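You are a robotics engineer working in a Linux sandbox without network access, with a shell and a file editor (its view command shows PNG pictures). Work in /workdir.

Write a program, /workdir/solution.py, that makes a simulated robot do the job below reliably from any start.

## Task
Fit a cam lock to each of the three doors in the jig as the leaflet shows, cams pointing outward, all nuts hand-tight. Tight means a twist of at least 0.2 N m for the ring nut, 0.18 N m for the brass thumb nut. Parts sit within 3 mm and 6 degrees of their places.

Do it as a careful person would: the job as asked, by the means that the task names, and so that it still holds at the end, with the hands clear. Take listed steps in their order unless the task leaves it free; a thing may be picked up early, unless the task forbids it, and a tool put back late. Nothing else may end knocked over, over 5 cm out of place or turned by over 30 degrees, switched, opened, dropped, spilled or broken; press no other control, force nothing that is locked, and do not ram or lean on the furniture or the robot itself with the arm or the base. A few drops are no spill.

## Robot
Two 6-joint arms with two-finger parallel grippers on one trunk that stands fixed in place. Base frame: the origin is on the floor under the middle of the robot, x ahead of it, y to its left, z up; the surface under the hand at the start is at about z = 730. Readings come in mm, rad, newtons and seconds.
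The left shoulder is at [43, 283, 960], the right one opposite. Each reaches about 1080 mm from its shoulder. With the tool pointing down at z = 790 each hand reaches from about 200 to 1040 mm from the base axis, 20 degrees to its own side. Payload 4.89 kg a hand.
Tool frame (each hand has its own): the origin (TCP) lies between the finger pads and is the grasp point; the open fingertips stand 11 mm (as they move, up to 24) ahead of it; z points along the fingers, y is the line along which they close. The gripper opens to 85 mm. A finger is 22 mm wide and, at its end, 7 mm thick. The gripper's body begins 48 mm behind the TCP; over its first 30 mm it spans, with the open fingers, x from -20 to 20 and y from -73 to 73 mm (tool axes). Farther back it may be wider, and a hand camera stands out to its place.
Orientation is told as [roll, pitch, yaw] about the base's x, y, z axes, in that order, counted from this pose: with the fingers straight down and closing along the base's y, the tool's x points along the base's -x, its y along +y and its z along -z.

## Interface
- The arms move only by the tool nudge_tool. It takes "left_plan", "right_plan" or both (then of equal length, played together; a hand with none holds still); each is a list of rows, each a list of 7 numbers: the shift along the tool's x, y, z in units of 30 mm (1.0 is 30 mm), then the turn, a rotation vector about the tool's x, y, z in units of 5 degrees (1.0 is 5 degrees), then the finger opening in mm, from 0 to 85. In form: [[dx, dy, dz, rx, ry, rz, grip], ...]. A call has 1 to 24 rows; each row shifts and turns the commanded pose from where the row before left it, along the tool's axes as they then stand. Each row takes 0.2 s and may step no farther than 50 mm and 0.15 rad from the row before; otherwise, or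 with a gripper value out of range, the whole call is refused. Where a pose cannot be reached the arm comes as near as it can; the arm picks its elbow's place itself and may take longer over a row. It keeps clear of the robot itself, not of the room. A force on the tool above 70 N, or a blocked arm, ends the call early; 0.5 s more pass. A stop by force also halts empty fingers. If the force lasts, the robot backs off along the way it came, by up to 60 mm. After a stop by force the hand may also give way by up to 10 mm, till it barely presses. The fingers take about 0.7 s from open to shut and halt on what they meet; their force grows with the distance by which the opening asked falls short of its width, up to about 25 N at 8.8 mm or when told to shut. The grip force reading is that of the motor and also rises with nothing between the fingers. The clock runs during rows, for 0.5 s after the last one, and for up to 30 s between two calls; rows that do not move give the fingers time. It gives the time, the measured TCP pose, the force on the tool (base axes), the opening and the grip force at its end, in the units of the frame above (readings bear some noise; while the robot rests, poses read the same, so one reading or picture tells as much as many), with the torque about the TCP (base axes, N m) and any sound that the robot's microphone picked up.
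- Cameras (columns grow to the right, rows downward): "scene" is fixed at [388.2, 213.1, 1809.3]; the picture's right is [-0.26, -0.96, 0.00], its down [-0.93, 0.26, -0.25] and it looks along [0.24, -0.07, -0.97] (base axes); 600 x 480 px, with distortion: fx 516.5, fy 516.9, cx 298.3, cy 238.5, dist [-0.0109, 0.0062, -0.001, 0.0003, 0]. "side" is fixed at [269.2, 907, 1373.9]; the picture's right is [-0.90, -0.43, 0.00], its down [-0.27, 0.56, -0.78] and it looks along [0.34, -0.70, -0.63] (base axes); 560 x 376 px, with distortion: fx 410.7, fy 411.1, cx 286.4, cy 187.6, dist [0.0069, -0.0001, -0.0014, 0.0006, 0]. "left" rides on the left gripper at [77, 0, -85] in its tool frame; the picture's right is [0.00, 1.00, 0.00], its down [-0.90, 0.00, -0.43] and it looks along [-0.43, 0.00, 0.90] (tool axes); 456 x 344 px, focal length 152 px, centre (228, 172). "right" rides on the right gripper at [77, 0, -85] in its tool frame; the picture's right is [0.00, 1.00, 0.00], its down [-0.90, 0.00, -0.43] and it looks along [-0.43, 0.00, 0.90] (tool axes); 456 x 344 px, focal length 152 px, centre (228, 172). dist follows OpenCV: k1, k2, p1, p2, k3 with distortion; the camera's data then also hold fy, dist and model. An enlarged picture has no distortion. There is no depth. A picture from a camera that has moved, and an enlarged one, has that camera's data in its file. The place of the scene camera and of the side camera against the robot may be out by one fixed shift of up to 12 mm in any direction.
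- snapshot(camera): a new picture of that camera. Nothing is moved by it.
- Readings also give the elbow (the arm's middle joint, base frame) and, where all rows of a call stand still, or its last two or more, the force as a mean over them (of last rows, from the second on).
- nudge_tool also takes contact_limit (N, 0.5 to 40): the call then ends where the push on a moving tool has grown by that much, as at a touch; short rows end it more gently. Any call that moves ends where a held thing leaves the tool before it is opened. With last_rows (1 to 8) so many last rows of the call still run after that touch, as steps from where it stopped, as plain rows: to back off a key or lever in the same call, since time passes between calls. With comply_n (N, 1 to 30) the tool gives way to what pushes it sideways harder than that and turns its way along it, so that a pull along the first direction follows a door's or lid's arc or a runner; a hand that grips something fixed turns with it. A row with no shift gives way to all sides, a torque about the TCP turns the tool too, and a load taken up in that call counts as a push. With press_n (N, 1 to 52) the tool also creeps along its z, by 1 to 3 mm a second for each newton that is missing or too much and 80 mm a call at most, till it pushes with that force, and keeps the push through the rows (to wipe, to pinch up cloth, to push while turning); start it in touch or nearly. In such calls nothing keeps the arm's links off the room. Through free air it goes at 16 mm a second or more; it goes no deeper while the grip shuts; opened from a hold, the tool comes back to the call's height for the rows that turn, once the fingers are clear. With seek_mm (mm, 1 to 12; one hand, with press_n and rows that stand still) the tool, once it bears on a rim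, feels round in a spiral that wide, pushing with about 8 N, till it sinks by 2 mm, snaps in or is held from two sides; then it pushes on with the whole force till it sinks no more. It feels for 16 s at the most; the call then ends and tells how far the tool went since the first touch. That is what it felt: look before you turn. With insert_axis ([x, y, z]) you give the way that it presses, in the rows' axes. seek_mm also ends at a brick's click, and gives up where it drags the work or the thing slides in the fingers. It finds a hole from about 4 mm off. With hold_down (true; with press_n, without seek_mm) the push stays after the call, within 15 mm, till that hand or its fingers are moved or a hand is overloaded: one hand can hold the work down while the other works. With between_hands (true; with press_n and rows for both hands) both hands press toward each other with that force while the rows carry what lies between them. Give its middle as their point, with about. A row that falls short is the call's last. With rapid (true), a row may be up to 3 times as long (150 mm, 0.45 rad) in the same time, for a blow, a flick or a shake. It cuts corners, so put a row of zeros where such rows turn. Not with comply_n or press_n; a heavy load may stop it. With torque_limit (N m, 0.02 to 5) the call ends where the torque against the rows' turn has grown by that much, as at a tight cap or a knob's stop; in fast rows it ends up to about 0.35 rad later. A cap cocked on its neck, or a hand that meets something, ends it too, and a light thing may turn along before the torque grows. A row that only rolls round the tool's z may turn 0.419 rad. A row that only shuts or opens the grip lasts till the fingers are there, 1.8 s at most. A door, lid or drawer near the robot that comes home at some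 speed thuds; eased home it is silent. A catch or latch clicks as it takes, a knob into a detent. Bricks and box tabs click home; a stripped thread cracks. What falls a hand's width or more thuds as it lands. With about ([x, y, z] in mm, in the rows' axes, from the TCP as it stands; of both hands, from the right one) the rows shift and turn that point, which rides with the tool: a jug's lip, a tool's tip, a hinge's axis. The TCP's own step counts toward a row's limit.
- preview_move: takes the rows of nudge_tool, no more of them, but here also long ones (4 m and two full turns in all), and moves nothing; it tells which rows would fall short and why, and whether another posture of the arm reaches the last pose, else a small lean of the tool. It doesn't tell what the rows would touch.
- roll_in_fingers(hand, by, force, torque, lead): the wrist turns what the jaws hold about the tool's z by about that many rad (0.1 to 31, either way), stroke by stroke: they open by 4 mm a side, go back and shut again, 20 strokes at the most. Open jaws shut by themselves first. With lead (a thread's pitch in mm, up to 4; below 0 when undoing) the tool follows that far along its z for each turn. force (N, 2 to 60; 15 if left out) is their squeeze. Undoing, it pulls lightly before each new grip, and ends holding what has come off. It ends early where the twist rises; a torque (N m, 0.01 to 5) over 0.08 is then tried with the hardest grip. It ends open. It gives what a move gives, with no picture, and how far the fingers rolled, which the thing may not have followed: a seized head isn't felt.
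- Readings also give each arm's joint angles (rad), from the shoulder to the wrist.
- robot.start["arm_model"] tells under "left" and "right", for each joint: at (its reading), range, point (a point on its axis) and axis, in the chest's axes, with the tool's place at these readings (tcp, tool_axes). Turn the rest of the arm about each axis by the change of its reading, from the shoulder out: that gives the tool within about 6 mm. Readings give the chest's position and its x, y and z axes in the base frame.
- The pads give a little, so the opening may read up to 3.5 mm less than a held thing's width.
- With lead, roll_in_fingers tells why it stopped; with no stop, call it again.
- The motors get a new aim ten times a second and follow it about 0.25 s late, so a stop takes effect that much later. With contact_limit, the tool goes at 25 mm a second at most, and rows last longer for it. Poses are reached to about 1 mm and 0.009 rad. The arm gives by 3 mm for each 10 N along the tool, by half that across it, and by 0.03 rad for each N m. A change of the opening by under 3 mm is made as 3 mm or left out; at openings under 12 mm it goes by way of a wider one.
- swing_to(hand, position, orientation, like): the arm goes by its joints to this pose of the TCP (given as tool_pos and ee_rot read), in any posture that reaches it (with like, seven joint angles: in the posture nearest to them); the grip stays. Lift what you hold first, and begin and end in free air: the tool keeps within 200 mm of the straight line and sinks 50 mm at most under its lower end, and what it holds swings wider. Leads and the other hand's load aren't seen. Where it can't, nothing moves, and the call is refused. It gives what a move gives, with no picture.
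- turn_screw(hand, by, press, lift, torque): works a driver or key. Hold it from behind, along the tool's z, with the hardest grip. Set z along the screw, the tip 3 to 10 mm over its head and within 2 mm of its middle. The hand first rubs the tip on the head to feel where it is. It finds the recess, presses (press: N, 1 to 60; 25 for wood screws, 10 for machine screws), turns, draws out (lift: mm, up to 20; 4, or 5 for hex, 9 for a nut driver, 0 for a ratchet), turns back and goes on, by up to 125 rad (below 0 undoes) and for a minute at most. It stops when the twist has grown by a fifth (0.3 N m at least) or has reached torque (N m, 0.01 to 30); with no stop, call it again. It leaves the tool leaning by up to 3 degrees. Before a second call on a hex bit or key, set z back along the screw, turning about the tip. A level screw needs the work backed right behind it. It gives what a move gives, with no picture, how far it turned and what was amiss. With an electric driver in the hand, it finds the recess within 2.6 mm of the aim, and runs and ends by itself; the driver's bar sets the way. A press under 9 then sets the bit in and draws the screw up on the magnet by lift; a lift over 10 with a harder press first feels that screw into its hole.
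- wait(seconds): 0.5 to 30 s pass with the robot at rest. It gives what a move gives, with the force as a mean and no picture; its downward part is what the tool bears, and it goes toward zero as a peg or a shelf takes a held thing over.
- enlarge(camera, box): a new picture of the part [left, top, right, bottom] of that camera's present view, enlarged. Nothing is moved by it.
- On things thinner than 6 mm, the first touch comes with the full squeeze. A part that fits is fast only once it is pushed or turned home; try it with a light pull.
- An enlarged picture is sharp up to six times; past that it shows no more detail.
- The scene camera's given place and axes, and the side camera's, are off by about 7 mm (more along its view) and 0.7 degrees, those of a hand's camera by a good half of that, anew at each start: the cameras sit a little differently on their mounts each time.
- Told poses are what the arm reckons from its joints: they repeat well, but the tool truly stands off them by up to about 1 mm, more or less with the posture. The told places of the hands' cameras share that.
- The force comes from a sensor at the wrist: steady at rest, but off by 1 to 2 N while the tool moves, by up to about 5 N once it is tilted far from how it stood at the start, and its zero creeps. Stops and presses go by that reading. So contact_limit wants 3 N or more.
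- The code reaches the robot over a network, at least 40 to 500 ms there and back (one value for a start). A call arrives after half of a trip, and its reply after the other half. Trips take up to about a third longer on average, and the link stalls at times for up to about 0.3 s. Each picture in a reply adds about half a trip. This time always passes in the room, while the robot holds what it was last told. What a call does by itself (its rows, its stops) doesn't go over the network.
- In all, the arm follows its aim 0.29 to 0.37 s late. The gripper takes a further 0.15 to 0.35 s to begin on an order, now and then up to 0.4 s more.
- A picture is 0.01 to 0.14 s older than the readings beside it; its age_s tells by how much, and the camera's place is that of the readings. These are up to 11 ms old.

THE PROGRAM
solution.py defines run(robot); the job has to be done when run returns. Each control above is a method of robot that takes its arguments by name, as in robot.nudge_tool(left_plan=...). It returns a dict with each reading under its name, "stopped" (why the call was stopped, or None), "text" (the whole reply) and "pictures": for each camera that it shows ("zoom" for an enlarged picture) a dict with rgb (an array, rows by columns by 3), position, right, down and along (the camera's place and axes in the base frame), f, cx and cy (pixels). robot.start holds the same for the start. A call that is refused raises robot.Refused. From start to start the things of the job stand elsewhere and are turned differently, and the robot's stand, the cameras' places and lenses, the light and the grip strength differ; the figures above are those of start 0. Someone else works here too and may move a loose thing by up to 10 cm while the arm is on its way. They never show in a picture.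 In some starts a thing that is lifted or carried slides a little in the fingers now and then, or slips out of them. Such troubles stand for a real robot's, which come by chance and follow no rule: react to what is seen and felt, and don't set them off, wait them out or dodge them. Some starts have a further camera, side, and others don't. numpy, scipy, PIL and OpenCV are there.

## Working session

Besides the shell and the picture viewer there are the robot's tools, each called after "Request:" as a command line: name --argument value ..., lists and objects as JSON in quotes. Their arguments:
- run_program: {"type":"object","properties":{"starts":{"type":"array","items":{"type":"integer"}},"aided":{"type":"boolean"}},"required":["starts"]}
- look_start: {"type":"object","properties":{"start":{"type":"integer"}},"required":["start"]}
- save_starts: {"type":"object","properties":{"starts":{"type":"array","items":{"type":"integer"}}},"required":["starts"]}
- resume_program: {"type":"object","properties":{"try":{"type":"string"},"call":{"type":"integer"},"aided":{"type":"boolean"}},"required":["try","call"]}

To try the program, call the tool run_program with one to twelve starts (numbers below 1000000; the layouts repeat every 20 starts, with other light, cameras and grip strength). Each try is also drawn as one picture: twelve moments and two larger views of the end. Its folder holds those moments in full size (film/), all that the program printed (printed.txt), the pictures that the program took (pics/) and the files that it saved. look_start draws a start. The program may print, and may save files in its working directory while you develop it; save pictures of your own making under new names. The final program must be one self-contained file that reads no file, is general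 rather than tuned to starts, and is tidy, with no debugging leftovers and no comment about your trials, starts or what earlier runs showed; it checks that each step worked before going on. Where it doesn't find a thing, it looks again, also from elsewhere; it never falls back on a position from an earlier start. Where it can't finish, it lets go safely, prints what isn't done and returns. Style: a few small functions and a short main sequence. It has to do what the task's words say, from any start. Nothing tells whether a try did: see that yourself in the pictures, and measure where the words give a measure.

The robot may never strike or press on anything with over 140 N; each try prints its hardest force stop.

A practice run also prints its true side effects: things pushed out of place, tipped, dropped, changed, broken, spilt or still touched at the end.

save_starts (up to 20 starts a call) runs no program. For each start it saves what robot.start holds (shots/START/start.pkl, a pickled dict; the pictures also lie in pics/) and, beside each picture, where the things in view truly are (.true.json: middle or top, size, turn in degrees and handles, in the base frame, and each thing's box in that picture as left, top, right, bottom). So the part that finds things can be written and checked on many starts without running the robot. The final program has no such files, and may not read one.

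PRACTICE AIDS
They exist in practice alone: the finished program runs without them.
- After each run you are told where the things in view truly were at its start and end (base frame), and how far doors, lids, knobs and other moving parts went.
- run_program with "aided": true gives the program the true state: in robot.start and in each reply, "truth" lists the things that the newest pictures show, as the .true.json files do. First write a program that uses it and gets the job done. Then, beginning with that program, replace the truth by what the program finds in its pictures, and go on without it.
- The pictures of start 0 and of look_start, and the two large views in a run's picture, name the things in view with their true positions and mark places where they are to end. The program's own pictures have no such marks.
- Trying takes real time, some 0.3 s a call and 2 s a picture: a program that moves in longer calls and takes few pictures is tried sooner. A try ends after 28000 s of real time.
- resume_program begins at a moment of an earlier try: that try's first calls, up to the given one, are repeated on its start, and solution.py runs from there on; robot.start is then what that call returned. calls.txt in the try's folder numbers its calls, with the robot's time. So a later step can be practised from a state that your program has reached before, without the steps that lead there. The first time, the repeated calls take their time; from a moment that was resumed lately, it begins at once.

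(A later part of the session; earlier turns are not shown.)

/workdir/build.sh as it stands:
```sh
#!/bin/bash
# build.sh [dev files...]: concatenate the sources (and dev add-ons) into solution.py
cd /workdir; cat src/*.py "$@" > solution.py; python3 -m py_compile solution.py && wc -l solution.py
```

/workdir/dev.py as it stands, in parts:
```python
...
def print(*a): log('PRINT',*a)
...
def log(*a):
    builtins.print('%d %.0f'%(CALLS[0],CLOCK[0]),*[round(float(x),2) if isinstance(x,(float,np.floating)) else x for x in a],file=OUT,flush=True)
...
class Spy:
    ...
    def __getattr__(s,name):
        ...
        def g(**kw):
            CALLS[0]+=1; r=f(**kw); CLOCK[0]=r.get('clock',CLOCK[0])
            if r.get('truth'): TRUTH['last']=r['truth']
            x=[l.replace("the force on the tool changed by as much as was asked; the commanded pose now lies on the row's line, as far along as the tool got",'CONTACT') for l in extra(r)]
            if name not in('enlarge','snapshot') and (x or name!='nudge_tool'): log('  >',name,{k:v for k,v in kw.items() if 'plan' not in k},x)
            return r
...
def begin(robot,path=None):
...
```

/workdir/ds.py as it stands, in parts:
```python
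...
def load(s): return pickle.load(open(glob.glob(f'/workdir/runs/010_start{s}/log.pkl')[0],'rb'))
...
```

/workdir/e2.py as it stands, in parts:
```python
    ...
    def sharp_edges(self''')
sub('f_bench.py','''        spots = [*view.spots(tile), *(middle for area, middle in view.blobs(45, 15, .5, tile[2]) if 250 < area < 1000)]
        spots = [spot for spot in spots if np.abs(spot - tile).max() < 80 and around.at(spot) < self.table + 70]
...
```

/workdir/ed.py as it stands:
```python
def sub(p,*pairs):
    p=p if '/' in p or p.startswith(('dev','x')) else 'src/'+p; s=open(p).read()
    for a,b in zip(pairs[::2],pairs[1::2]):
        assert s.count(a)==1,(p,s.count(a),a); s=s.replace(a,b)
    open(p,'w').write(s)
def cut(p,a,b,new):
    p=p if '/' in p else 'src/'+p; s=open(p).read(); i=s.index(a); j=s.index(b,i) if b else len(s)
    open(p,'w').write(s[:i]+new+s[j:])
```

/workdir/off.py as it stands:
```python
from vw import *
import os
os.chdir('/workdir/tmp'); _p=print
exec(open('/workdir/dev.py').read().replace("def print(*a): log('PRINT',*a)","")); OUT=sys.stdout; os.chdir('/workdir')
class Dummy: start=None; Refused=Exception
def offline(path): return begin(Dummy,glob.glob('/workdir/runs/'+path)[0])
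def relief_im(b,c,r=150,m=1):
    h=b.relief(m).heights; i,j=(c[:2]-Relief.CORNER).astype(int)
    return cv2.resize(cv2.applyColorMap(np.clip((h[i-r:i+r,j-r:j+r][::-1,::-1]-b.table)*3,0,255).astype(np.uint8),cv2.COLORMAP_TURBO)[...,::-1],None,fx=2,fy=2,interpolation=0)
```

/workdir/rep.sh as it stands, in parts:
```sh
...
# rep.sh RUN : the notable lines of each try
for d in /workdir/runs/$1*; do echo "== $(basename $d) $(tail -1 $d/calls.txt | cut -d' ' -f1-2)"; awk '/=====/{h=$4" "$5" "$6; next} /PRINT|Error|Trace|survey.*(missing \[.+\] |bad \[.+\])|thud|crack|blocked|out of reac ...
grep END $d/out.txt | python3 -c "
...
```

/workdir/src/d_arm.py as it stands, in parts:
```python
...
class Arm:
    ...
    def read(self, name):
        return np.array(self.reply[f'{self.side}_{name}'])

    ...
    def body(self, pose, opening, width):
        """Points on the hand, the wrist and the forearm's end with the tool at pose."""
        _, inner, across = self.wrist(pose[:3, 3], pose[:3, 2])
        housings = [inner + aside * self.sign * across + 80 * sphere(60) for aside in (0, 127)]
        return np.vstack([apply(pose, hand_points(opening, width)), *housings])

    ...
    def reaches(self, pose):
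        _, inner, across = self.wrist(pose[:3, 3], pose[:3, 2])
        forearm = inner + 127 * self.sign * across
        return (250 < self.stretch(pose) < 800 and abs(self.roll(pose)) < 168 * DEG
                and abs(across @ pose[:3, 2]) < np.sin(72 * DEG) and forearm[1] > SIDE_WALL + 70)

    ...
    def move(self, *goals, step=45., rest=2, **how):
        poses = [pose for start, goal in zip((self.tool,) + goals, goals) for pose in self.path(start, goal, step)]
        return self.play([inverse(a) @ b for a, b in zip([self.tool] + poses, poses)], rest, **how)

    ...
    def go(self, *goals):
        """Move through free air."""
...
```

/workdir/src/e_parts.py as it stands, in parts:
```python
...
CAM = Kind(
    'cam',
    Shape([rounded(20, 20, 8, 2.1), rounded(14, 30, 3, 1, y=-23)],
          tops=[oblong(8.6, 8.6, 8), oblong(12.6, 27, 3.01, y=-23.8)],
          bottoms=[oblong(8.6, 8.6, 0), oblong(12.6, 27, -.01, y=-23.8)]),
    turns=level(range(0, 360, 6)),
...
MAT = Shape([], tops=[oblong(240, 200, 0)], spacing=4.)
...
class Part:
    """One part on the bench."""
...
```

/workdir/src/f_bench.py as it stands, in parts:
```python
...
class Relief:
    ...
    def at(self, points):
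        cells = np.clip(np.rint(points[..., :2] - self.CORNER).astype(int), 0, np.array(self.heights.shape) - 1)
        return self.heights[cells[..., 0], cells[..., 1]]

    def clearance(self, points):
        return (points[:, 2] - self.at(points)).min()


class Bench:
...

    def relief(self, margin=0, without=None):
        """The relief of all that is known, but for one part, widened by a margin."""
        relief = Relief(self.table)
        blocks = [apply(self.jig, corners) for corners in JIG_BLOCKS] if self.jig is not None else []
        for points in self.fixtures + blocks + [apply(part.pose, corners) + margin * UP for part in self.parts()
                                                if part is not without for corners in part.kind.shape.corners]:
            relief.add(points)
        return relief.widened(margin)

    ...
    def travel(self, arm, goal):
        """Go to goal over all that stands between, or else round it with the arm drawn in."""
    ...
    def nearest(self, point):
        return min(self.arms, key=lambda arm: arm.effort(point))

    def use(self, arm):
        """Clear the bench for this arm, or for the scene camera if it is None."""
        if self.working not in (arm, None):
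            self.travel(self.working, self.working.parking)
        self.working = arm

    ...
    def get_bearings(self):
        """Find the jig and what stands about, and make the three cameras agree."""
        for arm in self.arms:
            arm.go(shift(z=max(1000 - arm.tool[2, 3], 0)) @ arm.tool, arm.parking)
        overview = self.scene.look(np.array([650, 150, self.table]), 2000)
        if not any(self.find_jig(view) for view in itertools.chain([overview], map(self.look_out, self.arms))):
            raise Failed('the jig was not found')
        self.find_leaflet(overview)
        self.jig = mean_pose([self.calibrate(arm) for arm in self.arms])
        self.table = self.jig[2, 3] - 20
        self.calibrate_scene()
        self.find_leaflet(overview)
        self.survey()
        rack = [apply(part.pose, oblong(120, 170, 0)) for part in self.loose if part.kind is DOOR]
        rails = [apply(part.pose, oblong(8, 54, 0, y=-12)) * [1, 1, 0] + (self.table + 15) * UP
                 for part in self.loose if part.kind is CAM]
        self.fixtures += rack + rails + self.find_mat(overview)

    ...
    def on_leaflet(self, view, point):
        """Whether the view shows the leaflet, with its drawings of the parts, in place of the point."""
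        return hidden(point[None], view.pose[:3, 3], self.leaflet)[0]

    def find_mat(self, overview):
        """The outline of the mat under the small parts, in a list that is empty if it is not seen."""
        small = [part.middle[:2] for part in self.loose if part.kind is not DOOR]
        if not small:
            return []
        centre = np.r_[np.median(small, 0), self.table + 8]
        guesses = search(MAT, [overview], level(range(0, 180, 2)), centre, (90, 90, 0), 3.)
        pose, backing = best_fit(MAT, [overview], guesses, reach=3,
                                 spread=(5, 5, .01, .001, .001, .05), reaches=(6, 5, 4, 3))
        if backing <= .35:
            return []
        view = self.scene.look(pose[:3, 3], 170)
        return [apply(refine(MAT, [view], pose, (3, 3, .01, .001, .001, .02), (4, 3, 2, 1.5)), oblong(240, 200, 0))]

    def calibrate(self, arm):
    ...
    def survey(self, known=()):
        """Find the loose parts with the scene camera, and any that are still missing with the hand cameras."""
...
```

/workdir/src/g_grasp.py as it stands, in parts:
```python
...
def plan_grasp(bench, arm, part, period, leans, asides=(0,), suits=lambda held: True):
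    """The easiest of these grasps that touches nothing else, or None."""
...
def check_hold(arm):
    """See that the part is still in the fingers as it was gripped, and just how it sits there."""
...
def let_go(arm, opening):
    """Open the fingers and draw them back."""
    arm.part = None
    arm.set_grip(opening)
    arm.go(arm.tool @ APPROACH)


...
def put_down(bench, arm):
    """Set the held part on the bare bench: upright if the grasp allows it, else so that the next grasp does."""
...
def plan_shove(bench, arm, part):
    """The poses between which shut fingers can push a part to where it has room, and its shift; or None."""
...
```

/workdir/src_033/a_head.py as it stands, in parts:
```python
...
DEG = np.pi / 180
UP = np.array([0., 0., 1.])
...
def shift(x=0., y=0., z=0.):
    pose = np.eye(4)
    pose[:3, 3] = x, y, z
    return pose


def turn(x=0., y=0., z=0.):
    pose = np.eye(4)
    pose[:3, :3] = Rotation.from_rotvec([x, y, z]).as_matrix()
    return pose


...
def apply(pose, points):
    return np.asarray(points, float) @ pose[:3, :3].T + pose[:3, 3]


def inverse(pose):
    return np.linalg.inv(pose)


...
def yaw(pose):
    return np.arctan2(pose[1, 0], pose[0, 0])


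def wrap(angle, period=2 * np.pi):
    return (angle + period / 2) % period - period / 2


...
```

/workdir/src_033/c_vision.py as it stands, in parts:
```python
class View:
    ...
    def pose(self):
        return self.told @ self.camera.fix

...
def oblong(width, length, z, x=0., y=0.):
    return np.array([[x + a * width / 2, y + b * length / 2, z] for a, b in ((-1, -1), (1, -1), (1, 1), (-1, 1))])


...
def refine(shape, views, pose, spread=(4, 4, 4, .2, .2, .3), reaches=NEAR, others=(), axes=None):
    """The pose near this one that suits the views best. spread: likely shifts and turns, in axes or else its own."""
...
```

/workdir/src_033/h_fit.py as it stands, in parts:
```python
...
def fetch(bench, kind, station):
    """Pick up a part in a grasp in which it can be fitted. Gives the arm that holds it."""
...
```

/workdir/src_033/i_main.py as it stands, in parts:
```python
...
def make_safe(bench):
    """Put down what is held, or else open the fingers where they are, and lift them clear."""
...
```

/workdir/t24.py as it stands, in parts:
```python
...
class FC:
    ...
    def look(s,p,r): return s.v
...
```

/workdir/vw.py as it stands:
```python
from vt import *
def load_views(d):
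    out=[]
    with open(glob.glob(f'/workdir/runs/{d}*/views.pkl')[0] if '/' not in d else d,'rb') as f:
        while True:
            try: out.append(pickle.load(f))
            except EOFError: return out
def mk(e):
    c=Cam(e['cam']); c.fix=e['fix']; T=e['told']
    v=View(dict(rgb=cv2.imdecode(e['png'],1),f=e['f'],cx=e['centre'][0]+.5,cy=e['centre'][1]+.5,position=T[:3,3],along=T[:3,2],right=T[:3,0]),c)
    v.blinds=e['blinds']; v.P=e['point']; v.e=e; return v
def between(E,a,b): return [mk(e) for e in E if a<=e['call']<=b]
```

```bash
cd /workdir && pgrep -af t69; cat > t69.py <<'E'
import off
from off import *
off.log=lambda *a:None
def first(d): return sorted(glob.glob(d+'/state_*.pkl'),key=lambda f:int(f.split('_')[-1][:-4]))[0]
rng=np.random.default_rng(int(sys.argv[1])); tally=collections.Counter()
for d in sorted(glob.glob('runs/031_*'))[int(sys.argv[1])::2]:
    b=begin(Dummy,first(d)); cams=[p for p in b.loose if p.kind is CAM]; b.loose=[]
    bare=b.relief(); ground=[float(bare.at(p.middle))-b.table for p in cams]
    b.fixtures=b.fixtures+[apply(p.pose,oblong(8,54,0,y=-12))*[1,1,0]+(b.table+15)*UP for p in cams]; r0,r6=b.relief(),b.relief(6)
    print(d,'ground under the cams',np.round(ground,1),flush=True)
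    for k in range(5):       # a cam that has dropped beside a rail
        for _ in range(3000):
            c=cams[rng.integers(len(cams))].pose; p=Part(CAM,shift(*c[:2,3]+rng.uniform(-26,26,2),b.table+8)@turn(z=rng.uniform(0,6.3)))
            if r0.clearance(p.points)>-3 and r6.clearance(p.points)<-5: break
        else: continue
        b.loose=[p]; arm=b.nearest(p.middle); t0=time.time()
        res='grasp' if plan_grasp(b,arm,p,180,[0]) else 'lean' if plan_grasp(b,arm,p,180,range(-30,67,6),(0,4,7)) else 'shove' if plan_shove(b,arm,p) else 'none'
        tally[res]+=1; print('  ',res,round(time.time()-t0),apply(inverse(c),p.pose[:3,3]).round(),round(wrap(yaw(p.pose)-yaw(c))/DEG),flush=True)
print(tally)
E
(OMP_NUM_THREADS=1 timeout 400 python3 t69.py 0 > tmp/o0.txt 2>&1 & OMP_NUM_THREADS=1 timeout 400 python3 t69.py 1 > tmp/o1.txt 2>&1; wait); cat tmp/o0.txt tmp/o1.txt | grep -v "  grasp" | cut -c1-160
```

```text
runs/031_start140 ground under the cams [8.7 8.7 8.7]
   lean 0 [-21.  16.  -0.] -51
   lean 0 [-19. -17.  -3.] -75
   lean 0 [18. 24.  2.] 81
   shove 5 [ 20. -14.  -0.] -166
   lean 0 [-23.  11.  -1.] 135
runs/031_start143 ground under the cams [8.9 8.9 8.9]
   lean 0 [-19.  13.  -0.] 178
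   lean 0 [22. -7.  2.] -11
   lean 0 [17. 25. -2.] 77
   lean 0 [22. 19. -2.] -15
   lean 0 [-18.  13.   0.] 140
runs/031_start157 ground under the cams [10. 10. 10.]
   lean 0 [20.  4.  0.] 67
   lean 0 [21. 24. -0.] -107
   lean 0 [22. 12.  0.] -143
   lean 0 [18. 23. -0.] 37
   lean 0 [-17.  10.  -2.] 2
runs/031_start159 ground under the cams [10.2 10.2 10.2]
   lean 0 [-17.  22.  -1.] 154
   lean 0 [-7. 25. -5.] -81
   lean 0 [-18.  20.  -9.] 104
   lean 0 [17. -2. -1.] 77
   lean 0 [-22.  22.  -7.] -55
runs/031_start164 ground under the cams [9.7 9.7 9.7]
   lean 0 [ 18. -13.  -0.] 162
   lean 0 [-22. -12.   0.] -119
   lean 0 [ 18. -14.   0.] 0
   lean 0 [17. 17. -0.] 38
runs/031_start167 ground under the cams [9.4 9.4 9.4]
   lean 0 [18. -1. -1.] 121
   lean 0 [-17.  -2.  -2.] -82
   lean 0 [20. 15. -1.] 134
Counter({'lean': 26, 'grasp': 3, 'shove': 1})
runs/031_start141 ground under the cams [8.3 8.3 8.3]
   lean 0 [18. 24.  3.] 73
   lean 0 [-17. -12.  -3.] -85
   lean 0 [-21.  -1.  -1.] -118
runs/031_start156 ground under the cams [10.1 10.1 10.1]
   lean 0 [-20.  17.  -0.] -32
   lean 0 [16.  2. -0.] 90
   lean 1 [-18.   4.  -1.] -8
   lean 0 [18.  1. -2.] 78
   lean 0 [-18. -14.  -3.] -129
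runs/031_start158 ground under the cams [10.7 10.7 10.7]
   lean 0 [13. 26. -1.] 36
   lean 1 [19. -1. -1.] 171
   none 1 [-15. -11.  -1.] -179
   lean 0 [ 22. -25.  -1.] 168
runs/031_start162 ground under the cams [8.2 8.2 8.2]
   shove 1 [-20.  -2.  -1.] -156
   lean 0 [22. -4.  0.] 64
   lean 0 [20.  6.  0.] 130
   shove 1 [-16. -24.  -0.] 13
runs/031_start165 ground under the cams [10.6 10.6 10.6]
   lean 0 [ 16. -21.   0.] 90
   none 1 [18.  2. -0.] -169
   lean 0 [-19.   3.  -3.] 163
   lean 0 [19.  4. -0.] -10
runs/031_start168 ground under the cams [10.6 10.6 10.6]
   lean 0 [-13.  24.  -1.] -15
   lean 0 [ 17. -25.   0.] -1
   lean 1 [-20.   2.  -2.] -7
   lean 0 [-13.  21.  -1.] 153
   lean 0 [ 21. -23.   1.] 30
Counter({'lean': 21, 'grasp': 5, 'none': 2, 'shove': 2})
```

```bash
cd /workdir && python3 - <<'E'
from ed import *
sub('f_bench.py',
'''        rails = [apply(part.pose, oblong(8, 54, 0, y=-12)) * [1, 1, 0] + (self.table + 15) * UP
                 for part in self.loose if part.kind is CAM]
''','''        rails = [self.plateau(part.pose, oblong(8, 54, 0, y=-12), 15) for part in self.loose if part.kind is CAM]
''',
'''        view = self.scene.look(pose[:3, 3], 170)
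        return [apply(refine(MAT, [view], pose, (3, 3, .01, .001, .001, .02), (4, 3, 2, 1.5)), oblong(240, 200, 0))]
''','''        pose = refine(MAT, [self.scene.look(pose[:3, 3], 170)], pose, (3, 3, .01, .001, .001, .02), (4, 3, 2, 1.5))
        return [self.plateau(pose, oblong(240, 200, 0), 8)]
''',
'''    def relief(self, margin=0, without=None):
''','''    def plateau(self, pose, outline, height):
        """The outline at this pose, laid level at this height over the bench."""
        return apply(pose, outline) * [1, 1, 0] + (self.table + height) * UP

    def relief(self, margin=0, without=None):
''')
s=open('t69.py').read()
s=s.replace("    bare=b.relief();","    b.fixtures[-1]=b.plateau(np.eye(4),b.fixtures[-1],8); bare=b.relief();")
open('t69.py','w').write(s)
E
(OMP_NUM_THREADS=1 timeout 300 python3 t69.py 0 > tmp/o0.txt 2>&1 & OMP_NUM_THREADS=1 timeout 300 python3 t69.py 1 > tmp/o1.txt 2>&1; wait); cat tmp/o0.txt tmp/o1.txt | grep "none\|Counter\|Error" | cut -c1-160
python3 - <<'E'
# how far the close-up height of parts on the mat lies from the level mat
import glob,re,pickle,numpy as np
for d in sorted(glob.glob('/workdir/runs/031_*')):
    f=sorted(glob.glob(d+'/state_*.pkl'),key=lambda f:int(f.split('_')[-1][:-4]))[0]; t=pickle.load(open(f,'rb'))['table']
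    z=[float(m.split()[-1])-4.5-t for m,tl in re.findall(r'locate ring nut \[(.*?)\] t(\S+)',open(d+'/out.txt').read()) if float(tl)<3]
    print(d[-3:],round(t,1),np.round([x for x in z if 4<x<13],1))
E
```

```text
Counter({'lean': 26, 'grasp': 3, 'shove': 1})
Counter({'lean': 21, 'grasp': 5, 'shove': 4})
140 729.5 [8.6 8.9 9.3]
141 729.6 [8.8]
143 729.4 [9.2 9.4]
156 729.8 [8.3 8.2 8.4]
157 729.9 [8.  8.6 8.6]
158 729.7 [8.6 8.4]
159 729.9 [9.  8.3 8. ]
162 729.7 [8.2]
164 730.1 [8.3]
165 729.8 [8.7]
167 729.6 [8.7 8.3]
168 729.7 [8.8]
```

```bash
cd /workdir && cat > x8.py <<'E'
def run(robot):
    try:
        b=begin(robot); b.get_bearings(); rng=np.random.default_rng(int(b.jig[0,3]*10))
        arm=fetch(b,CAM,1); rail=arm.part.pose.copy(); others=[p.middle for p in b.loose if p.kind is CAM]
        for k in range(4):
            for _ in range(2000):
                spin=rng.choice([0,0,180])+rng.uniform(-25,25)
                at=rail@shift(rng.choice([-1,1])*rng.uniform(15,21),rng.uniform(-22,8),2)@turn(z=spin*DEG); goal=at@inverse(arm.held)
                low=Part(CAM,shift(z=-9)@at)
                if arm.reaches(goal) and b.relief().clearance(low.points)>-1.5 and b.relief(2).clearance(arm.body(goal,34,20))>.5: break
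            else: log('no place'); break
            log('===== drop',k,apply(inverse(rail),at[:3,3]),spin)
            b.travel(arm,shift(z=20)@goal); arm.move(goal,step=3,contact_limit=4); let_go(arm,34)
            for attempt in range(6):
                try:
                    b.survey(); b.awkward=others*3; arm=fetch(b,CAM,1); b.travel(arm,shift(z=40)@arm.tool); check_hold(arm)
                    print('fetched at attempt',attempt+1); break
                except Failed as t: print(t); make_safe(b)
            else: return
        put_down(b,arm); b.use(None)
    except Exception: log(traceback.format_exc())
E
./build.sh dev.py x8.py
```

```text
1751 solution.py
```

Request:
run_program --starts '[213,206,140,158]' --aided true

```text
start 213: the program ran to its end; ended at 481 s after 287 calls; force stops 0; side effects: none; picture: runs/036_start213/film.png
truly, at the start (base frame, mm): door jig middle [644.0, 214.0, 742.0], turned -86.0 degrees; lock barrel middle [707.0, -18.0, 760.0], turned -90.0 degrees; red pigeonhole door middle [572.0, 547.0, 752.0], turned -80.0 degrees; lock cam middle [646.0, -18.0, 749.0], turned -90.0 degrees; lock barrel middle [687.0, 50.0, 748.0], turned 16.0 degrees; yellow pigeonhole door middle [587.0, 460.0, 752.0], turned -80.0 degrees; lock cam middle [646.0, -80.0, 749.0], turned -90.0 degrees; lock barrel middle [641.0, -214.0, 738.0], turned -102.0 degrees; blue pigeonhole door middle [558.0, 634.0, 752.0], turned -80.0 degrees; lock cam middle [646.0, -142.0, 749.0], turned -90.0 degrees; ring nut middle [577.0, 9.0, 742.0], turned -15.0 degrees; brass thumb nut middle [509.0, -6.0, 744.0], turned -95.0 degrees; ring nut middle [577.0, -80.0, 742.0], turned -90.0 degrees; brass thumb nut middle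 [525.0, -94.0, 744.0], turned -55.0 degrees; ring nut middle [726.0, -112.0, 742.0], turned -114.0 degrees; brass thumb nut middle [508.0, -165.0, 744.0], turned 163.0 degrees
truly, at the end (base frame, mm): door jig middle [644.0, 214.0, 742.0], turned -86.0 degrees; lock barrel middle [713.0, -36.0, 760.0], turned -94.0 degrees; red pigeonhole door middle [572.0, 547.0, 752.0], turned -80.0 degrees; lock cam middle [652.0, -27.0, 746.0], turned -96.0 degrees; lock barrel middle [687.0, 50.0, 748.0], turned 16.0 degrees; yellow pigeonhole door middle [587.0, 460.0, 752.0], turned -80.0 degrees; lock cam middle [649.0, -81.0, 742.0], turned -102.0 degrees; lock barrel middle [638.0, -224.0, 738.0], turned -108.0 degrees; blue pigeonhole door middle [558.0, 634.0, 752.0], turned -80.0 degrees; lock cam middle [593.0, -242.0, 734.0], turned 80.0 degrees; ring nut middle [585.0, -3.0, 742.0], turned -18.0 degrees; brass thumb nut middle [517.0, -15.0, 744.0], turned -99.0 degrees; ring nut middle [580.0, -92.0, 742.0], turned -93.0 degrees; brass thumb nut middle [528.0, -104.0, 744.0], turned -58.0 degrees; ring nut middle [727.0, -130.0, 742.0], turned -117.0 degrees; brass thumb nut middle [506.0, -174.0, 744.0], turned 159.0 degrees

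start 206: the program ran to its end; ended at 2189 s after 1485 calls; force stops 0; side effects: none; picture: runs/036_start206/film.png
truly, at the start (base frame, mm): door jig middle [565.0, 201.0, 742.0], turned 166.0 degrees; lock barrel middle [508.0, -62.0, 760.0], turned 113.0 degrees; red pigeonhole door middle [622.0, 498.0, 752.0], turned -81.0 degrees; lock cam middle [646.0, -68.0, 749.0], turned -90.0 degrees; lock barrel middle [528.0, 13.0, 739.0], turned 176.0 degrees; yellow pigeonhole door middle [636.0, 411.0, 752.0], turned -81.0 degrees; lock cam middle [646.0, -130.0, 749.0], turned -90.0 degrees; lock barrel middle [768.0, -178.0, 738.0], turned -5.0 degrees; blue pigeonhole door middle [607.0, 584.0, 752.0], turned -81.0 degrees; lock cam middle [646.0, -192.0, 749.0], turned -90.0 degrees; ring nut middle [577.0, -68.0, 742.0], turned -90.0 degrees; brass thumb nut middle [504.0, -14.0, 736.0], turned 52.0 degrees; ring nut middle [577.0, -130.0, 742.0], turned -90.0 degrees; brass thumb nut middle [520.0, -116.0, 744.0], turned 84.0 degrees; ring nut middle [675.0, -228.0, 742.0], turned -89.0 degrees; brass thumb nut middle [582.0, -236.0, 741.0], turned -103.0 degrees
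truly, at the end (base frame, mm): door jig middle [565.0, 201.0, 742.0], turned 166.0 degrees; lock barrel middle [537.0, -69.0, 760.0], turned 113.0 degrees; red pigeonhole door middle [622.0, 498.0, 752.0], turned -81.0 degrees; lock cam middle [639.0, 49.0, 734.0], turned -39.0 degrees; lock barrel middle [528.0, 13.0, 739.0], turned 176.0 degrees; yellow pigeonhole door middle [636.0, 411.0, 752.0], turned -81.0 degrees; lock cam middle [646.0, -130.0, 749.0], turned -90.0 degrees; lock barrel middle [768.0, -178.0, 738.0], turned -5.0 degrees; blue pigeonhole door middle [607.0, 584.0, 752.0], turned -81.0 degrees; lock cam middle [646.0, -192.0, 749.0], turned -90.0 degrees; ring nut middle [577.0, -68.0, 742.0], turned -90.0 degrees; brass thumb nut middle [504.0, -14.0, 736.0], turned 52.0 degrees; ring nut middle [577.0, -130.0, 742.0], turned -90.0 degrees; brass thumb nut middle [520.0, -116.0, 744.0], turned 83.0 degrees; ring nut middle [675.0, -228.0, 742.0], turned -89.0 degrees; brass thumb nut middle [582.0, -237.0, 741.0], turned -103.0 degrees

start 140: the program ran to its end; ended at 715 s after 442 calls; force stops 0; side effects: none; picture: runs/036_start140/film.png
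truly, at the start (base frame, mm): door jig middle [613.0, 162.0, 742.0], turned 9.0 degrees; lock barrel middle [698.0, 67.0, 738.0], turned -79.0 degrees; red pigeonhole door middle [638.0, 521.0, 752.0], turned -103.0 degrees; lock cam middle [696.0, -18.0, 749.0], turned -90.0 degrees; lock barrel middle [760.0, 2.0, 760.0], turned 132.0 degrees; yellow pigeonhole door middle [618.0, 436.0, 752.0], turned -103.0 degrees; lock cam middle [696.0, -80.0, 749.0], turned -90.0 degrees; lock barrel middle [780.0, -84.0, 760.0], turned 34.0 degrees; blue pigeonhole door middle [657.0, 607.0, 752.0], turned -103.0 degrees; lock cam middle [696.0, -142.0, 749.0], turned -90.0 degrees; ring nut middle [568.0, -92.0, 742.0], turned -70.0 degrees; brass thumb nut middle [572.0, -18.0, 744.0], turned -90.0 degrees; ring nut middle [627.0, -80.0, 742.0], turned -90.0 degrees; brass thumb nut middle [564.0, 30.0, 738.0], turned 11.0 degrees; ring nut middle [627.0, -142.0, 742.0], turned -90.0 degrees; brass thumb nut middle [572.0, -142.0, 744.0], turned -90.0 degrees
truly, at the end (base frame, mm): door jig middle [613.0, 162.0, 742.0], turned 9.0 degrees; lock barrel middle [698.0, 67.0, 738.0], turned -79.0 degrees; red pigeonhole door middle [638.0, 521.0, 752.0], turned -103.0 degrees; lock cam middle [696.0, -18.0, 749.0], turned -90.0 degrees; lock barrel middle [760.0, 2.0, 760.0], turned 131.0 degrees; yellow pigeonhole door middle [618.0, 436.0, 752.0], turned -103.0 degrees; lock cam middle [696.0, -80.0, 749.0], turned -90.0 degrees; lock barrel middle [780.0, -84.0, 760.0], turned 34.0 degrees; blue pigeonhole door middle [657.0, 607.0, 752.0], turned -103.0 degrees; lock cam middle [684.0, -193.0, 739.0], turned 33.0 degrees; ring nut middle [568.0, -92.0, 742.0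], turned -70.0 degrees; brass thumb nut middle [572.0, -18.0, 744.0], turned -90.0 degrees; ring nut middle [627.0, -80.0, 742.0], turned -90.0 degrees; brass thumb nut middle [564.0, 30.0, 738.0], turned 11.0 degrees; ring nut middle [627.0, -142.0, 742.0], turned -90.0 degrees; brass thumb nut middle [572.0, -142.0, 744.0], turned -90.0 degrees

start 158: the program ran to its end; ended at 200 s after 84 calls; force stops 0; side effects: none; picture: runs/036_start158/film.png
truly, at the start (base frame, mm): door jig middle [633.0, 163.0, 742.0], turned -9.0 degrees; lock barrel middle [757.0, -118.0, 760.0], turned -90.0 degrees; red pigeonhole door middle [667.0, 437.0, 752.0], turned -73.0 degrees; lock cam middle [696.0, -118.0, 749.0], turned -90.0 degrees; lock barrel middle [757.0, -180.0, 760.0], turned -90.0 degrees; yellow pigeonhole door middle [692.0, 353.0, 752.0], turned -73.0 degrees; lock cam middle [696.0, -180.0, 749.0], turned -90.0 degrees; lock barrel middle [823.0, -280.0, 738.0], turned 164.0 degrees; blue pigeonhole door middle [641.0, 521.0, 752.0], turned -73.0 degrees; lock cam middle [696.0, -242.0, 749.0], turned -90.0 degrees; ring nut middle [631.0, -60.0, 734.0], turned -27.0 degrees; brass thumb nut middle [689.0, -42.0, 736.0], turned 177.0 degrees; ring nut middle [627.0, -180.0, 742.0], turned -90.0 degrees; brass thumb nut middle [567.0, -166.0, 744.0], turned -171.0 degrees; ring nut middle [704.0, -286.0, 740.0], turned 177.0 degrees; brass thumb nut middle [617.0, -262.0, 744.0], turned -64.0 degrees
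truly, at the end (base frame, mm): door jig middle [633.0, 163.0, 742.0], turned -9.0 degrees; lock barrel middle [757.0, -118.0, 760.0], turned -90.0 degrees; red pigeonhole door middle [667.0, 437.0, 752.0], turned -73.0 degrees; lock cam middle [696.0, -118.0, 749.0], turned -90.0 degrees; lock barrel middle [757.0, -180.0, 760.0], turned -90.0 degrees; yellow pigeonhole door middle [692.0, 353.0, 752.0], turned -73.0 degrees; lock cam middle [696.0, -180.0, 749.0], turned -90.0 degrees; lock barrel middle [823.0, -280.0, 738.0], turned 164.0 degrees; blue pigeonhole door middle [641.0, 521.0, 752.0], turned -73.0 degrees; lock cam middle [466.0, -242.0, 734.0], turned -80.0 degrees; ring nut middle [631.0, -60.0, 734.0], turned -27.0 degrees; brass thumb nut middle [689.0, -42.0, 736.0], turned 177.0 degrees; ring nut middle [627.0, -180.0, 742.0], turned -90.0 degrees; brass thumb nut middle [567.0, -166.0, 744.0], turned -171.0 degrees; ring nut middle [704.0, -286.0, 740.0], turned 177.0 degrees; brass thumb nut middle [617.0, -262.0, 744.0], turned -64.0 degrees
```

```bash
cd /workdir; for s in 213 206 140 158; do echo "== $s"; grep -v "STATE\|hold \|plan right None\|plan left None" runs/036_start$s/out.txt | sed 's/np.float32//g; s/; the commanded.*//; s/(right hand): //; s/nudge_tool//' | cut -c1-150 | head -62; done
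```

```text
== 213
61 94 survey 15 missing [] bad ['lock barrel [ 638.2 -205.1  761.3] t17.1 y3.6 | true d[  2.8  -8.9 -23.3] y-102.0 t100']
68 113 locate cam [ 646.  -142.2  748.5] t3.6 y-90.6 | true d[0.  0.2 0.5] y-90.0 t0 [0.53]
68 113 plan right open 32 lean 0 slant 4 roll 15 tip [0.  0.  0.5]
76 127 picked [ 659.9 -140.7  769. ] F[ 0.7 -0.4  0.4] T[0.07 0.1  0.03] w20.4/36
76 127 ===== drop 0 [-15.3    3.61   2.  ] 4.05
90 138 survey 15 missing [] bad []
96 157 locate cam [ 649.7 -128.4  741. ] t4.3 y-86.9 | true d[0.3 0.4 1. ] y-86.0 t0 [0.5]
96 157 locate cam [646.  -80.3 748.4] t1.7 y-89.9 | true d[0.  0.3 0.6] y-90.0 t0 [0.54]
96 157 plan right open 32 lean 42 slant 42 roll 10 tip [-0.  -5.2 14.8]
103 172 PRINT the fingers did not close on the cam
118 179 survey 15 missing [] bad []
124 205 locate cam [ 650.4 -143.3  741.4] t3.9 y-93.3 | true d[-0.4  0.3  0.6] y-93.0 t0 [0.49]
124 205 plan right open 32 lean 0 slant 4 roll 18 tip [0.  0.  3.5]
133 221 PRINT the fingers did not close on the cam
148 228 survey 15 missing [] bad []
154 253 locate cam [ 651.2 -135.9  740.9] t4.1 y-94.7 | true d[-0.2 -0.1  1.1] y-94.0 t0 [0.49]
154 253 locate cam [646.9 -87.4 745.5] t22.6 y-89.2 | true d[0.1 0.4 0.5] y-89.0 t21 [0.49]
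154 253 plan right open 32 lean 18 slant 18 roll 18 tip [0.  0.  6.8]
161 267 picked [ 673.1 -135.7  767.5] F[-0.3 -0.6  0.4] T[ 0.08 -0.06 -0.04] w20.1/35
163 273   >  {'contact_limit': 4} ['stopped in row 10 CONTACT']
165 276 put down cam [ 566.5 -242.5  733.5] t0.1 y-79.9 | true d[0.5 0.5 0.5] y-81.0 t0
171 282 locate cam [ 566.6 -242.6  733.4] t2.6 y-81.2 | true d[0.4 0.6 0.6] y-81.0 t0 [0.46]
171 282 plan right open 32 lean 0 slant 3 roll -3 tip [0.  0.  2.5]
179 296 picked [ 579.5 -239.1  756.6] F[0.3 0.1 0.6] T[-0.01  0.06  0.  ] w20.1/36
181 298 PRINT fetched at attempt 3
181 298 ===== drop 1 [18.33 -8.8   2.  ] 15.49
198 310 survey 15 missing [] bad ['lock barrel [ 639.4 -212.7  761.2] t16.2 y-2.7 | true d[ -1.4 -11.3 -23.2] y-108.0 t100']
204 336 locate cam [ 637.9 -164.4  748.2] t3.6 y-76.0 | true d[0.1 0.4 0.8] y-75.0 t0 [0.49]
204 336 locate lock barrel [ 638.1 -224.7  737.7] t100.3 y-120.9 | true d[-0.1  0.7  0.3] y-108.0 t100 [0.39]
204 336 plan right open 32 lean 0 slant 4 roll -1 tip [0.  0.  3.5]
212 350 picked [ 651.3 -159.5  772.2] F[0.5 0.4 0.8] T[-0.07  0.1   0.  ] w20.1/36
214 352 PRINT fetched at attempt 1
214 352 ===== drop 2 [20.04 -5.95  2.  ] 7.53
231 364 survey 15 missing [] bad []
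237 389 locate cam [ 639.7 -165.2  748.3] t4.3 y-83.8 | true d[0.3 0.2 0.7] y-83.0 t0 [0.48]
237 389 locate lock barrel [ 637.3 -222.8  740.2] t102.2 y-3.7 | true d[ 0.7 -1.2 -2.2] y-108.0 t100 [0.29]
237 389 plan right open 32 lean 0 slant 4 roll 7 tip [0.  0.  3.5]
245 404 picked [ 653.2 -162.2  772.6] F[ 0.2 -0.8  0.5] T[0.1  0.04 0.02] w20.1/36
247 406 PRINT fetched at attempt 1
247 406 ===== drop 3 [ 19.25 -10.02   2.  ] 174.15
266 427 survey 15 missing [] bad ['lock barrel [ 639.4 -212.3  761.1] t14.2 y-1.9 | true d[ -1.4 -11.7 -23.1] y-108.0 t100']
272 451 locate cam [ 663.7 -163.3  748.3] t3.6 y83.9 | true d[0.3 0.3 0.7] y83.0 t0 [0.54]
272 451 plan right open 32 lean 0 slant 4 roll 19 tip [0.  0.  2.5]
280 465 picked [ 650.7 -160.2  770.4] F[0.3 0.3 0.6] T[-0.04  0.06 -0.01] w20.1/36
282 467 PRINT fetched at attempt 1
284 474   >  {'contact_limit': 4} ['stopped in row 12 CONTACT']
286 477 put down cam [ 593.6 -242.3  733.3] t0.2 y80.2 | true d[-0.6  0.3  0.7] y80.0 t0
== 206
94 132 locate lock barrel [528.1  12.8 739.4] t97.2 y178.0 | true d[-0.1  0.2 -0.4] y176.0 t97 [0.47]
94 132 locate thumb nut [503.8 -13.8 736.4] t0.6 y-3.4 | true d[ 0.2 -0.2 -0.4] y52.0 t0 [0.69]
95 132 survey 15 missing [] bad ['lock barrel [507.7 -61.7 760. ] t0.5 y113.3 | true d[29.3 -7.3  0. ] y113.0 t0']
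102 140 locate cam [646.  -67.7 749.1] t2.5 y-89.3 | true d[-0.  -0.3 -0.1] y-90.0 t0 [0.57]
102 140 plan left open 32 lean 0 slant 2 roll -31 tip [0.  0.  0.5]
110 154 picked [659.3 -68.  769.3] F[-0.1 -0.1  0.4] T[ 0.03 -0.01 -0.01] w20.0/23
110 154 ===== drop 0 [-18.29 -14.54   2.  ] -19.74
157 209 locate lock barrel NONE [0.14]
163 218 locate lock barrel [528.2  12.9 739.7] t97.2 y178.2 | true d[-0.2  0.1 -0.7] y176.0 t97 [0.46]
163 218 locate thumb nut [504.  -13.6 736.7] t0.9 y-2.0 | true d[-0.  -0.4 -0.7] y52.0 t0 [0.67]
164 218 survey 15 missing [] bad []
170 226 locate cam [632.2 -44.1 742.1] t1.6 y-108.9 | true d[-0.2  0.1 -0.1] y-109.0 t0 [0.57]
170 226 plan right open 32 lean 48 slant 47 roll 22 tip [-0.  -4.7 15.9]
177 241 locate cam [631.9 -43.9 741.4] t1.5 y-108.9 | true d[ 0.1 -0.1  0.6] y-109.0 t0 [0.6]
177 241 plan right open 27 lean 54 slant 53 roll 20 tip [-0.  -4.1 16.8]
186 258 PRINT the fingers did not close on the cam
231 312 locate lock barrel [ 767.5 -177.2  738.4] t100.4 y-171.2 | true d[ 0.5 -0.8 -0.4] y-5.0 t100 [0.45]
237 319 locate lock barrel NONE [0.14]
244 333 locate lock barrel NONE [0.16]
250 340 locate lock barrel NONE [0.16]
256 347 locate lock barrel NONE [0.16]
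262 353 locate lock barrel NONE [0.15]
268 361 locate lock barrel NONE [0.12]
274 368 locate lock barrel NONE [0.16]
280 374 locate lock barrel NONE [0.14]
373 544 locate lock barrel [528.2  12.7 739.3] t97.3 y178.1 | true d[-0.2  0.3 -0.3] y176.0 t97 [0.46]
374 544 survey 15 missing [] bad ['thumb nut [621.8 687.5 751.5] t97.1 y-52.2 | true d[-117.8 -701.5  -15.5] y52.0 t0']
380 551 locate cam [629.7 -48.5 741.9] t1.4 y-102.9 | true d[ 0.3 -0.5  0.1] y-103.0 t0 [0.58]
380 551 plan left open 32 lean 48 slant 49 roll 166 tip [ 0.   4.7 15.9]
390 572 PRINT the fingers did not close on the cam
436 628 locate lock barrel [ 767.5 -177.2  738.2] t100.4 y-172.6 | true d[ 0.5 -0.8 -0.2] y-5.0 t100 [0.47]
443 642 locate lock barrel [528.1  12.8 739.3] t97.1 y177.8 | true d[-0.1  0.2 -0.3] y176.0 t97 [0.46]
443 642 locate thumb nut [503.9 -13.8 736.3] t0.4 y-1.9 | true d[ 0.1 -0.2 -0.3] y52.0 t0 [0.7]
444 642 survey 15 missing [] bad []
450 650 locate cam [629.7 -48.5 741.6] t1.5 y-102.9 | true d[ 0.3 -0.5  0.4] y-103.0 t0 [0.6]
450 650 plan right open 32 lean 54 slant 53 roll 16 tip [-0.  -4.1 16.8]
457 664 locate cam [629.2 -48.5 741.7] t1.2 y-102.9 | true d[ 0.8 -0.5  0.3] y-103.0 t0 [0.56]
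457 664 plan right open 32 lean 48 slant 47 roll 19 tip [-0.  -4.7 15.9]
463 677 PRINT the fingers did not close on the cam
508 726 locate lock barrel [ 767.4 -177.2  738.2] t100.4 y-170.9 | true d[ 0.6 -0.8 -0.2] y-5.0 t100 [0.46]
515 740 locate lock barrel [528.1  12.8 739.4] t97.2 y175.1 | true d[-0.1  0.2 -0.4] y176.0 t97 [0.46]
515 740 locate thumb nut [503.8 -13.8 736.5] t0.6 y6.4 | true d[ 0.2 -0.2 -0.5] y52.0 t0 [0.68]
516 740 survey 15 missing [] bad []
522 748 locate cam [631.2 -41.9 741.8] t1.9 y-102.5 | true d[-0.2 -0.1  0.2] y-103.0 t0 [0.59]
522 748 plan left open 27 lean 36 slant 37 roll 164 tip [0.  0.  9.4]
531 767 picked [630.6 -42.8 766.9] F[-1.1  0.9  2.3] T[-0.13  0.04 -0.05] w20.0/23
533 773   >  {'contact_limit': 4} ['stopped in row 11 (left hand): CONTACT']
535 776 put down cam [625.7  22.8 733.6] t0.2 y-99.9 | true d[0.3 0.2 0.4] y-100.0 t0
542 787 locate cam [626.   22.7 733.6] t1.7 y-99.8 | true d[-0.   0.3  0.4] y-100.0 t0 [0.58]
542 787 plan left open 32 lean 0 slant 2 roll -14 tip [0.  0.  1.5]
550 800 picked [638.9  20.3 756.2] F[0.  0.1 1. ] T[-0.03  0.    0.  ] w20.0/23
552 802 PRINT fetched at attempt 4
552 802 ===== drop 1 [-19.22 -14.51   2.  ] -13.32
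599 856 locate lock barrel [ 767.6 -177.3  738. ] t100.3 y-172.4 | true d[ 0.4 -0.7 -0. ] y-5.0 t100 [0.45]
606 870 locate lock barrel [528.2  12.9 739.6] t97.3 y178.2 | true d[-0.2  0.1 -0.6] y176.0 t97 [0.45]
606 870 locate thumb nut [504.  -13.6 736.6] t0.7 y-2.3 | true d[ 0.  -0.4 -0.6] y52.0 t0 [0.69]
607 870 survey 15 missing [] bad []
613 877 locate cam [631.1 -45.2 742.1] t1.5 y-102.3 | true d[-0.1  0.2 -0.1] y-103.0 t0 [0.56]
613 877 plan right open 32 lean 48 slant 47 roll 18 tip [-0.  -4.7 15.9]
620 892 locate cam [630.7 -45.2 741.2] t1.3 y-102.2 | true d[0.3 0.2 0.8] y-103.0 t0 [0.57]
620 892 shove plan right ['[591.  -41.6 764.2] t180.0 y-90.0', '[743.9 -41.6 764.2] t180.0 y-90.0']
631 924 shoved cam [765.4 -45.6 740.4] t1.3 y-102.2 | true d[-8.4 -0.4 -6.4] y-103.0 t0
== 140
61 112 survey 15 missing [] bad []
68 135 locate cam [ 696.  -141.5  748.2] t3.6 y-90.5 | true d[ 0.  -0.5  0.8] y-90.0 t0 [0.5]
68 135 plan right open 32 lean 0 slant 4 roll 14 tip [0.  0.  0.5]
73 146 picked [ 709.8 -141.3  768.6] F[ 0.4 -0.6  0.2] T[0.05 0.08 0.02] w20.5/43
73 146 ===== drop 0 [ 18.76 -10.33   2.  ] 160.72
89 169 survey 15 missing [] bad []
95 193 locate cam [ 712.4 -165.   741.2] t3.0 y71.4 | true d[ 0.6 -1.   0.8] y71.0 t0 [0.48]
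95 193 shove plan right ['[ 741.8 -148.8  763.8] t180.0 y-140.0', '[ 666.8 -211.7  763.8] t180.0 y-140.0']
106 224 shoved cam [ 655.2 -213.3  741. ] t3.0 y71.4 | true d[28.8 20.3 -2. ] y33.0 t13
112 231 locate cam NONE [0.2]
112 231 PRINT the cam is not where it was seen
157 291 locate cam [695.9 -79.4 747.7] t2.9 y-90.3 | true d[ 0.1 -0.6  1.3] y-90.0 t0 [0.48]
157 291 locate lock barrel NONE [0.15]
163 301 locate cam [695.8 -17.4 747.8] t1.8 y-90.2 | true d[ 0.2 -0.6  1.2] y-90.0 t0 [0.49]
169 309 locate cam [ 684.  -192.   738.3] t13.9 y33.5 | true d[ 0.  -1.   0.7] y33.0 t13 [0.42]
169 309 locate lock barrel NONE [0.14]
170 309 survey 15 missing [] bad ['lock barrel [708.8 -77.9 761.1] t14.1 y-0.2 | true d[71.2 -6.1 -1.1] y34.0 t0', 'lock barrel [ 673.3 -176.7  760.4]
176 320 locate cam [ 683.8 -192.1  738.7] t12.2 y33.6 | true d[ 0.2 -0.9  0.3] y33.0 t13 [0.42]
176 320 locate lock barrel NONE [0.13]
176 320 PRINT there is no way to grip the cam
221 384 locate cam [696.  -79.5 747.6] t3.2 y-90.5 | true d[-0.  -0.5  1.4] y-90.0 t0 [0.49]
221 384 locate lock barrel NONE [0.15]
227 394 locate cam [695.8 -17.4 747.6] t1.6 y-90.0 | true d[ 0.2 -0.6  1.4] y-90.0 t0 [0.5]
233 402 locate cam [ 684.  -192.3  738.7] t11.8 y33.6 | true d[-0.  -0.7  0.3] y33.0 t13 [0.42]
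233 402 locate lock barrel NONE [0.14]
234 402 survey 15 missing [] bad ['lock barrel [708.9 -78.6 761.1] t14.2 y-1.3 | true d[71.1 -5.4 -1.1] y34.0 t0', 'lock barrel [ 673.2 -176.6  760.3]
240 413 locate cam [ 683.9 -191.9  738.5] t13.5 y33.8 | true d[ 0.1 -1.1  0.5] y33.0 t13 [0.43]
240 413 locate lock barrel NONE [0.13]
240 413 PRINT there is no way to grip the cam
285 475 locate cam [695.8 -79.4 748. ] t3.0 y-90.4 | true d[ 0.2 -0.6  1. ] y-90.0 t0 [0.49]
285 475 locate lock barrel NONE [0.15]
291 484 locate cam [695.8 -17.6 747.7] t1.6 y-90.3 | true d[ 0.2 -0.4  1.3] y-90.0 t0 [0.48]
297 492 locate cam [ 683.9 -192.3  739. ] t11.2 y33.9 | true d[ 0.1 -0.7  0. ] y33.0 t13 [0.42]
297 492 locate lock barrel NONE [0.14]
298 492 survey 15 missing [] bad ['lock barrel [708.8 -78.2 761.1] t14.5 y-0.8 | true d[71.2 -5.8 -1.1] y34.0 t0', 'lock barrel [ 673.2 -176.9  760.3]
304 503 locate cam [ 684.  -192.   738.4] t13.9 y33.4 | true d[ 0.  -1.   0.6] y33.0 t13 [0.43]
304 503 locate lock barrel NONE [0.15]
304 503 PRINT there is no way to grip the cam
349 566 locate cam [696.  -79.3 747.5] t3.1 y-90.2 | true d[-0.  -0.7  1.5] y-90.0 t0 [0.49]
349 566 locate lock barrel NONE [0.16]
355 576 locate cam [695.8 -17.5 748. ] t1.3 y-89.9 | true d[ 0.2 -0.5  1. ] y-90.0 t0 [0.49]
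362 591 locate cam NONE [0.3]
369 606 locate cam [ 683.9 -191.8  738.4] t13.3 y33.6 | true d[ 0.1 -1.2  0.6] y33.0 t13 [0.42]
369 606 locate lock barrel NONE [0.14]
370 606 survey 15 missing [] bad ['lock barrel [708.8 -77.9 761.1] t14.0 y0.2 | true d[71.2 -6.1 -1.1] y34.0 t0', 'lock barrel [ 673.3 -176.7  760.4] 
376 616 locate cam [ 684.1 -192.2  738.5] t12.0 y33.5 | true d[-0.1 -0.8  0.5] y33.0 t13 [0.43]
376 616 locate lock barrel NONE [0.14]
376 616 PRINT there is no way to grip the cam
421 679 locate cam [695.8 -79.5 747.9] t3.4 y-90.5 | true d[ 0.2 -0.5  1.1] y-90.0 t0 [0.48]
421 679 locate lock barrel NONE [0.14]
427 689 locate cam [695.8 -17.5 747.8] t1.4 y-89.9 | true d[ 0.2 -0.5  1.2] y-90.0 t0 [0.47]
433 697 locate cam [ 684.1 -192.2  738.5] t11.9 y33.6 | true d[-0.1 -0.8  0.5] y33.0 t13 [0.42]
433 697 locate lock barrel NONE [0.15]
434 697 survey 15 missing [] bad ['lock barrel [708.9 -77.7 761.1] t13.9 y-0.4 | true d[71.1 -6.3 -1.1] y34.0 t0', 'lock barrel [ 672.7 -175.9  760.2]
440 707 locate cam [ 683.8 -192.3  738.4] t13.4 y32.8 | true d[ 0.2 -0.7  0.6] y33.0 t13 [0.42]
440 707 locate lock barrel NONE [0.14]
440 707 PRINT there is no way to grip the cam
== 158
67 120 survey 15 missing [] bad []
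74 153 locate cam [ 696.2 -242.1  748.4] t4.5 y-90.7 | true d[-0.2  0.1  0.6] y-90.0 t0 [0.49]
74 153 locate ring nut [ 704.2 -286.5  739.9] t23.8 y-3.3 | true d[-0.2  0.5  0.1] y177.0 t24 [0.53]
74 153 plan right open 32 lean 0 slant 4 roll 6 tip [0.  0.  1.5]
79 166 picked [ 710.1 -241.3  769.8] F[0.8 0.1 0.8] T[-0.03  0.08 -0.01] w20.5/34
79 166 no place
81 192   >  {'contact_limit': 4} ['stopped in row 9 CONTACT']
83 196 put down cam [ 466.2 -241.9  733.8] t0.3 y-80.1 | true d[-0.2 -0.1  0.2] y-80.0 t0
```

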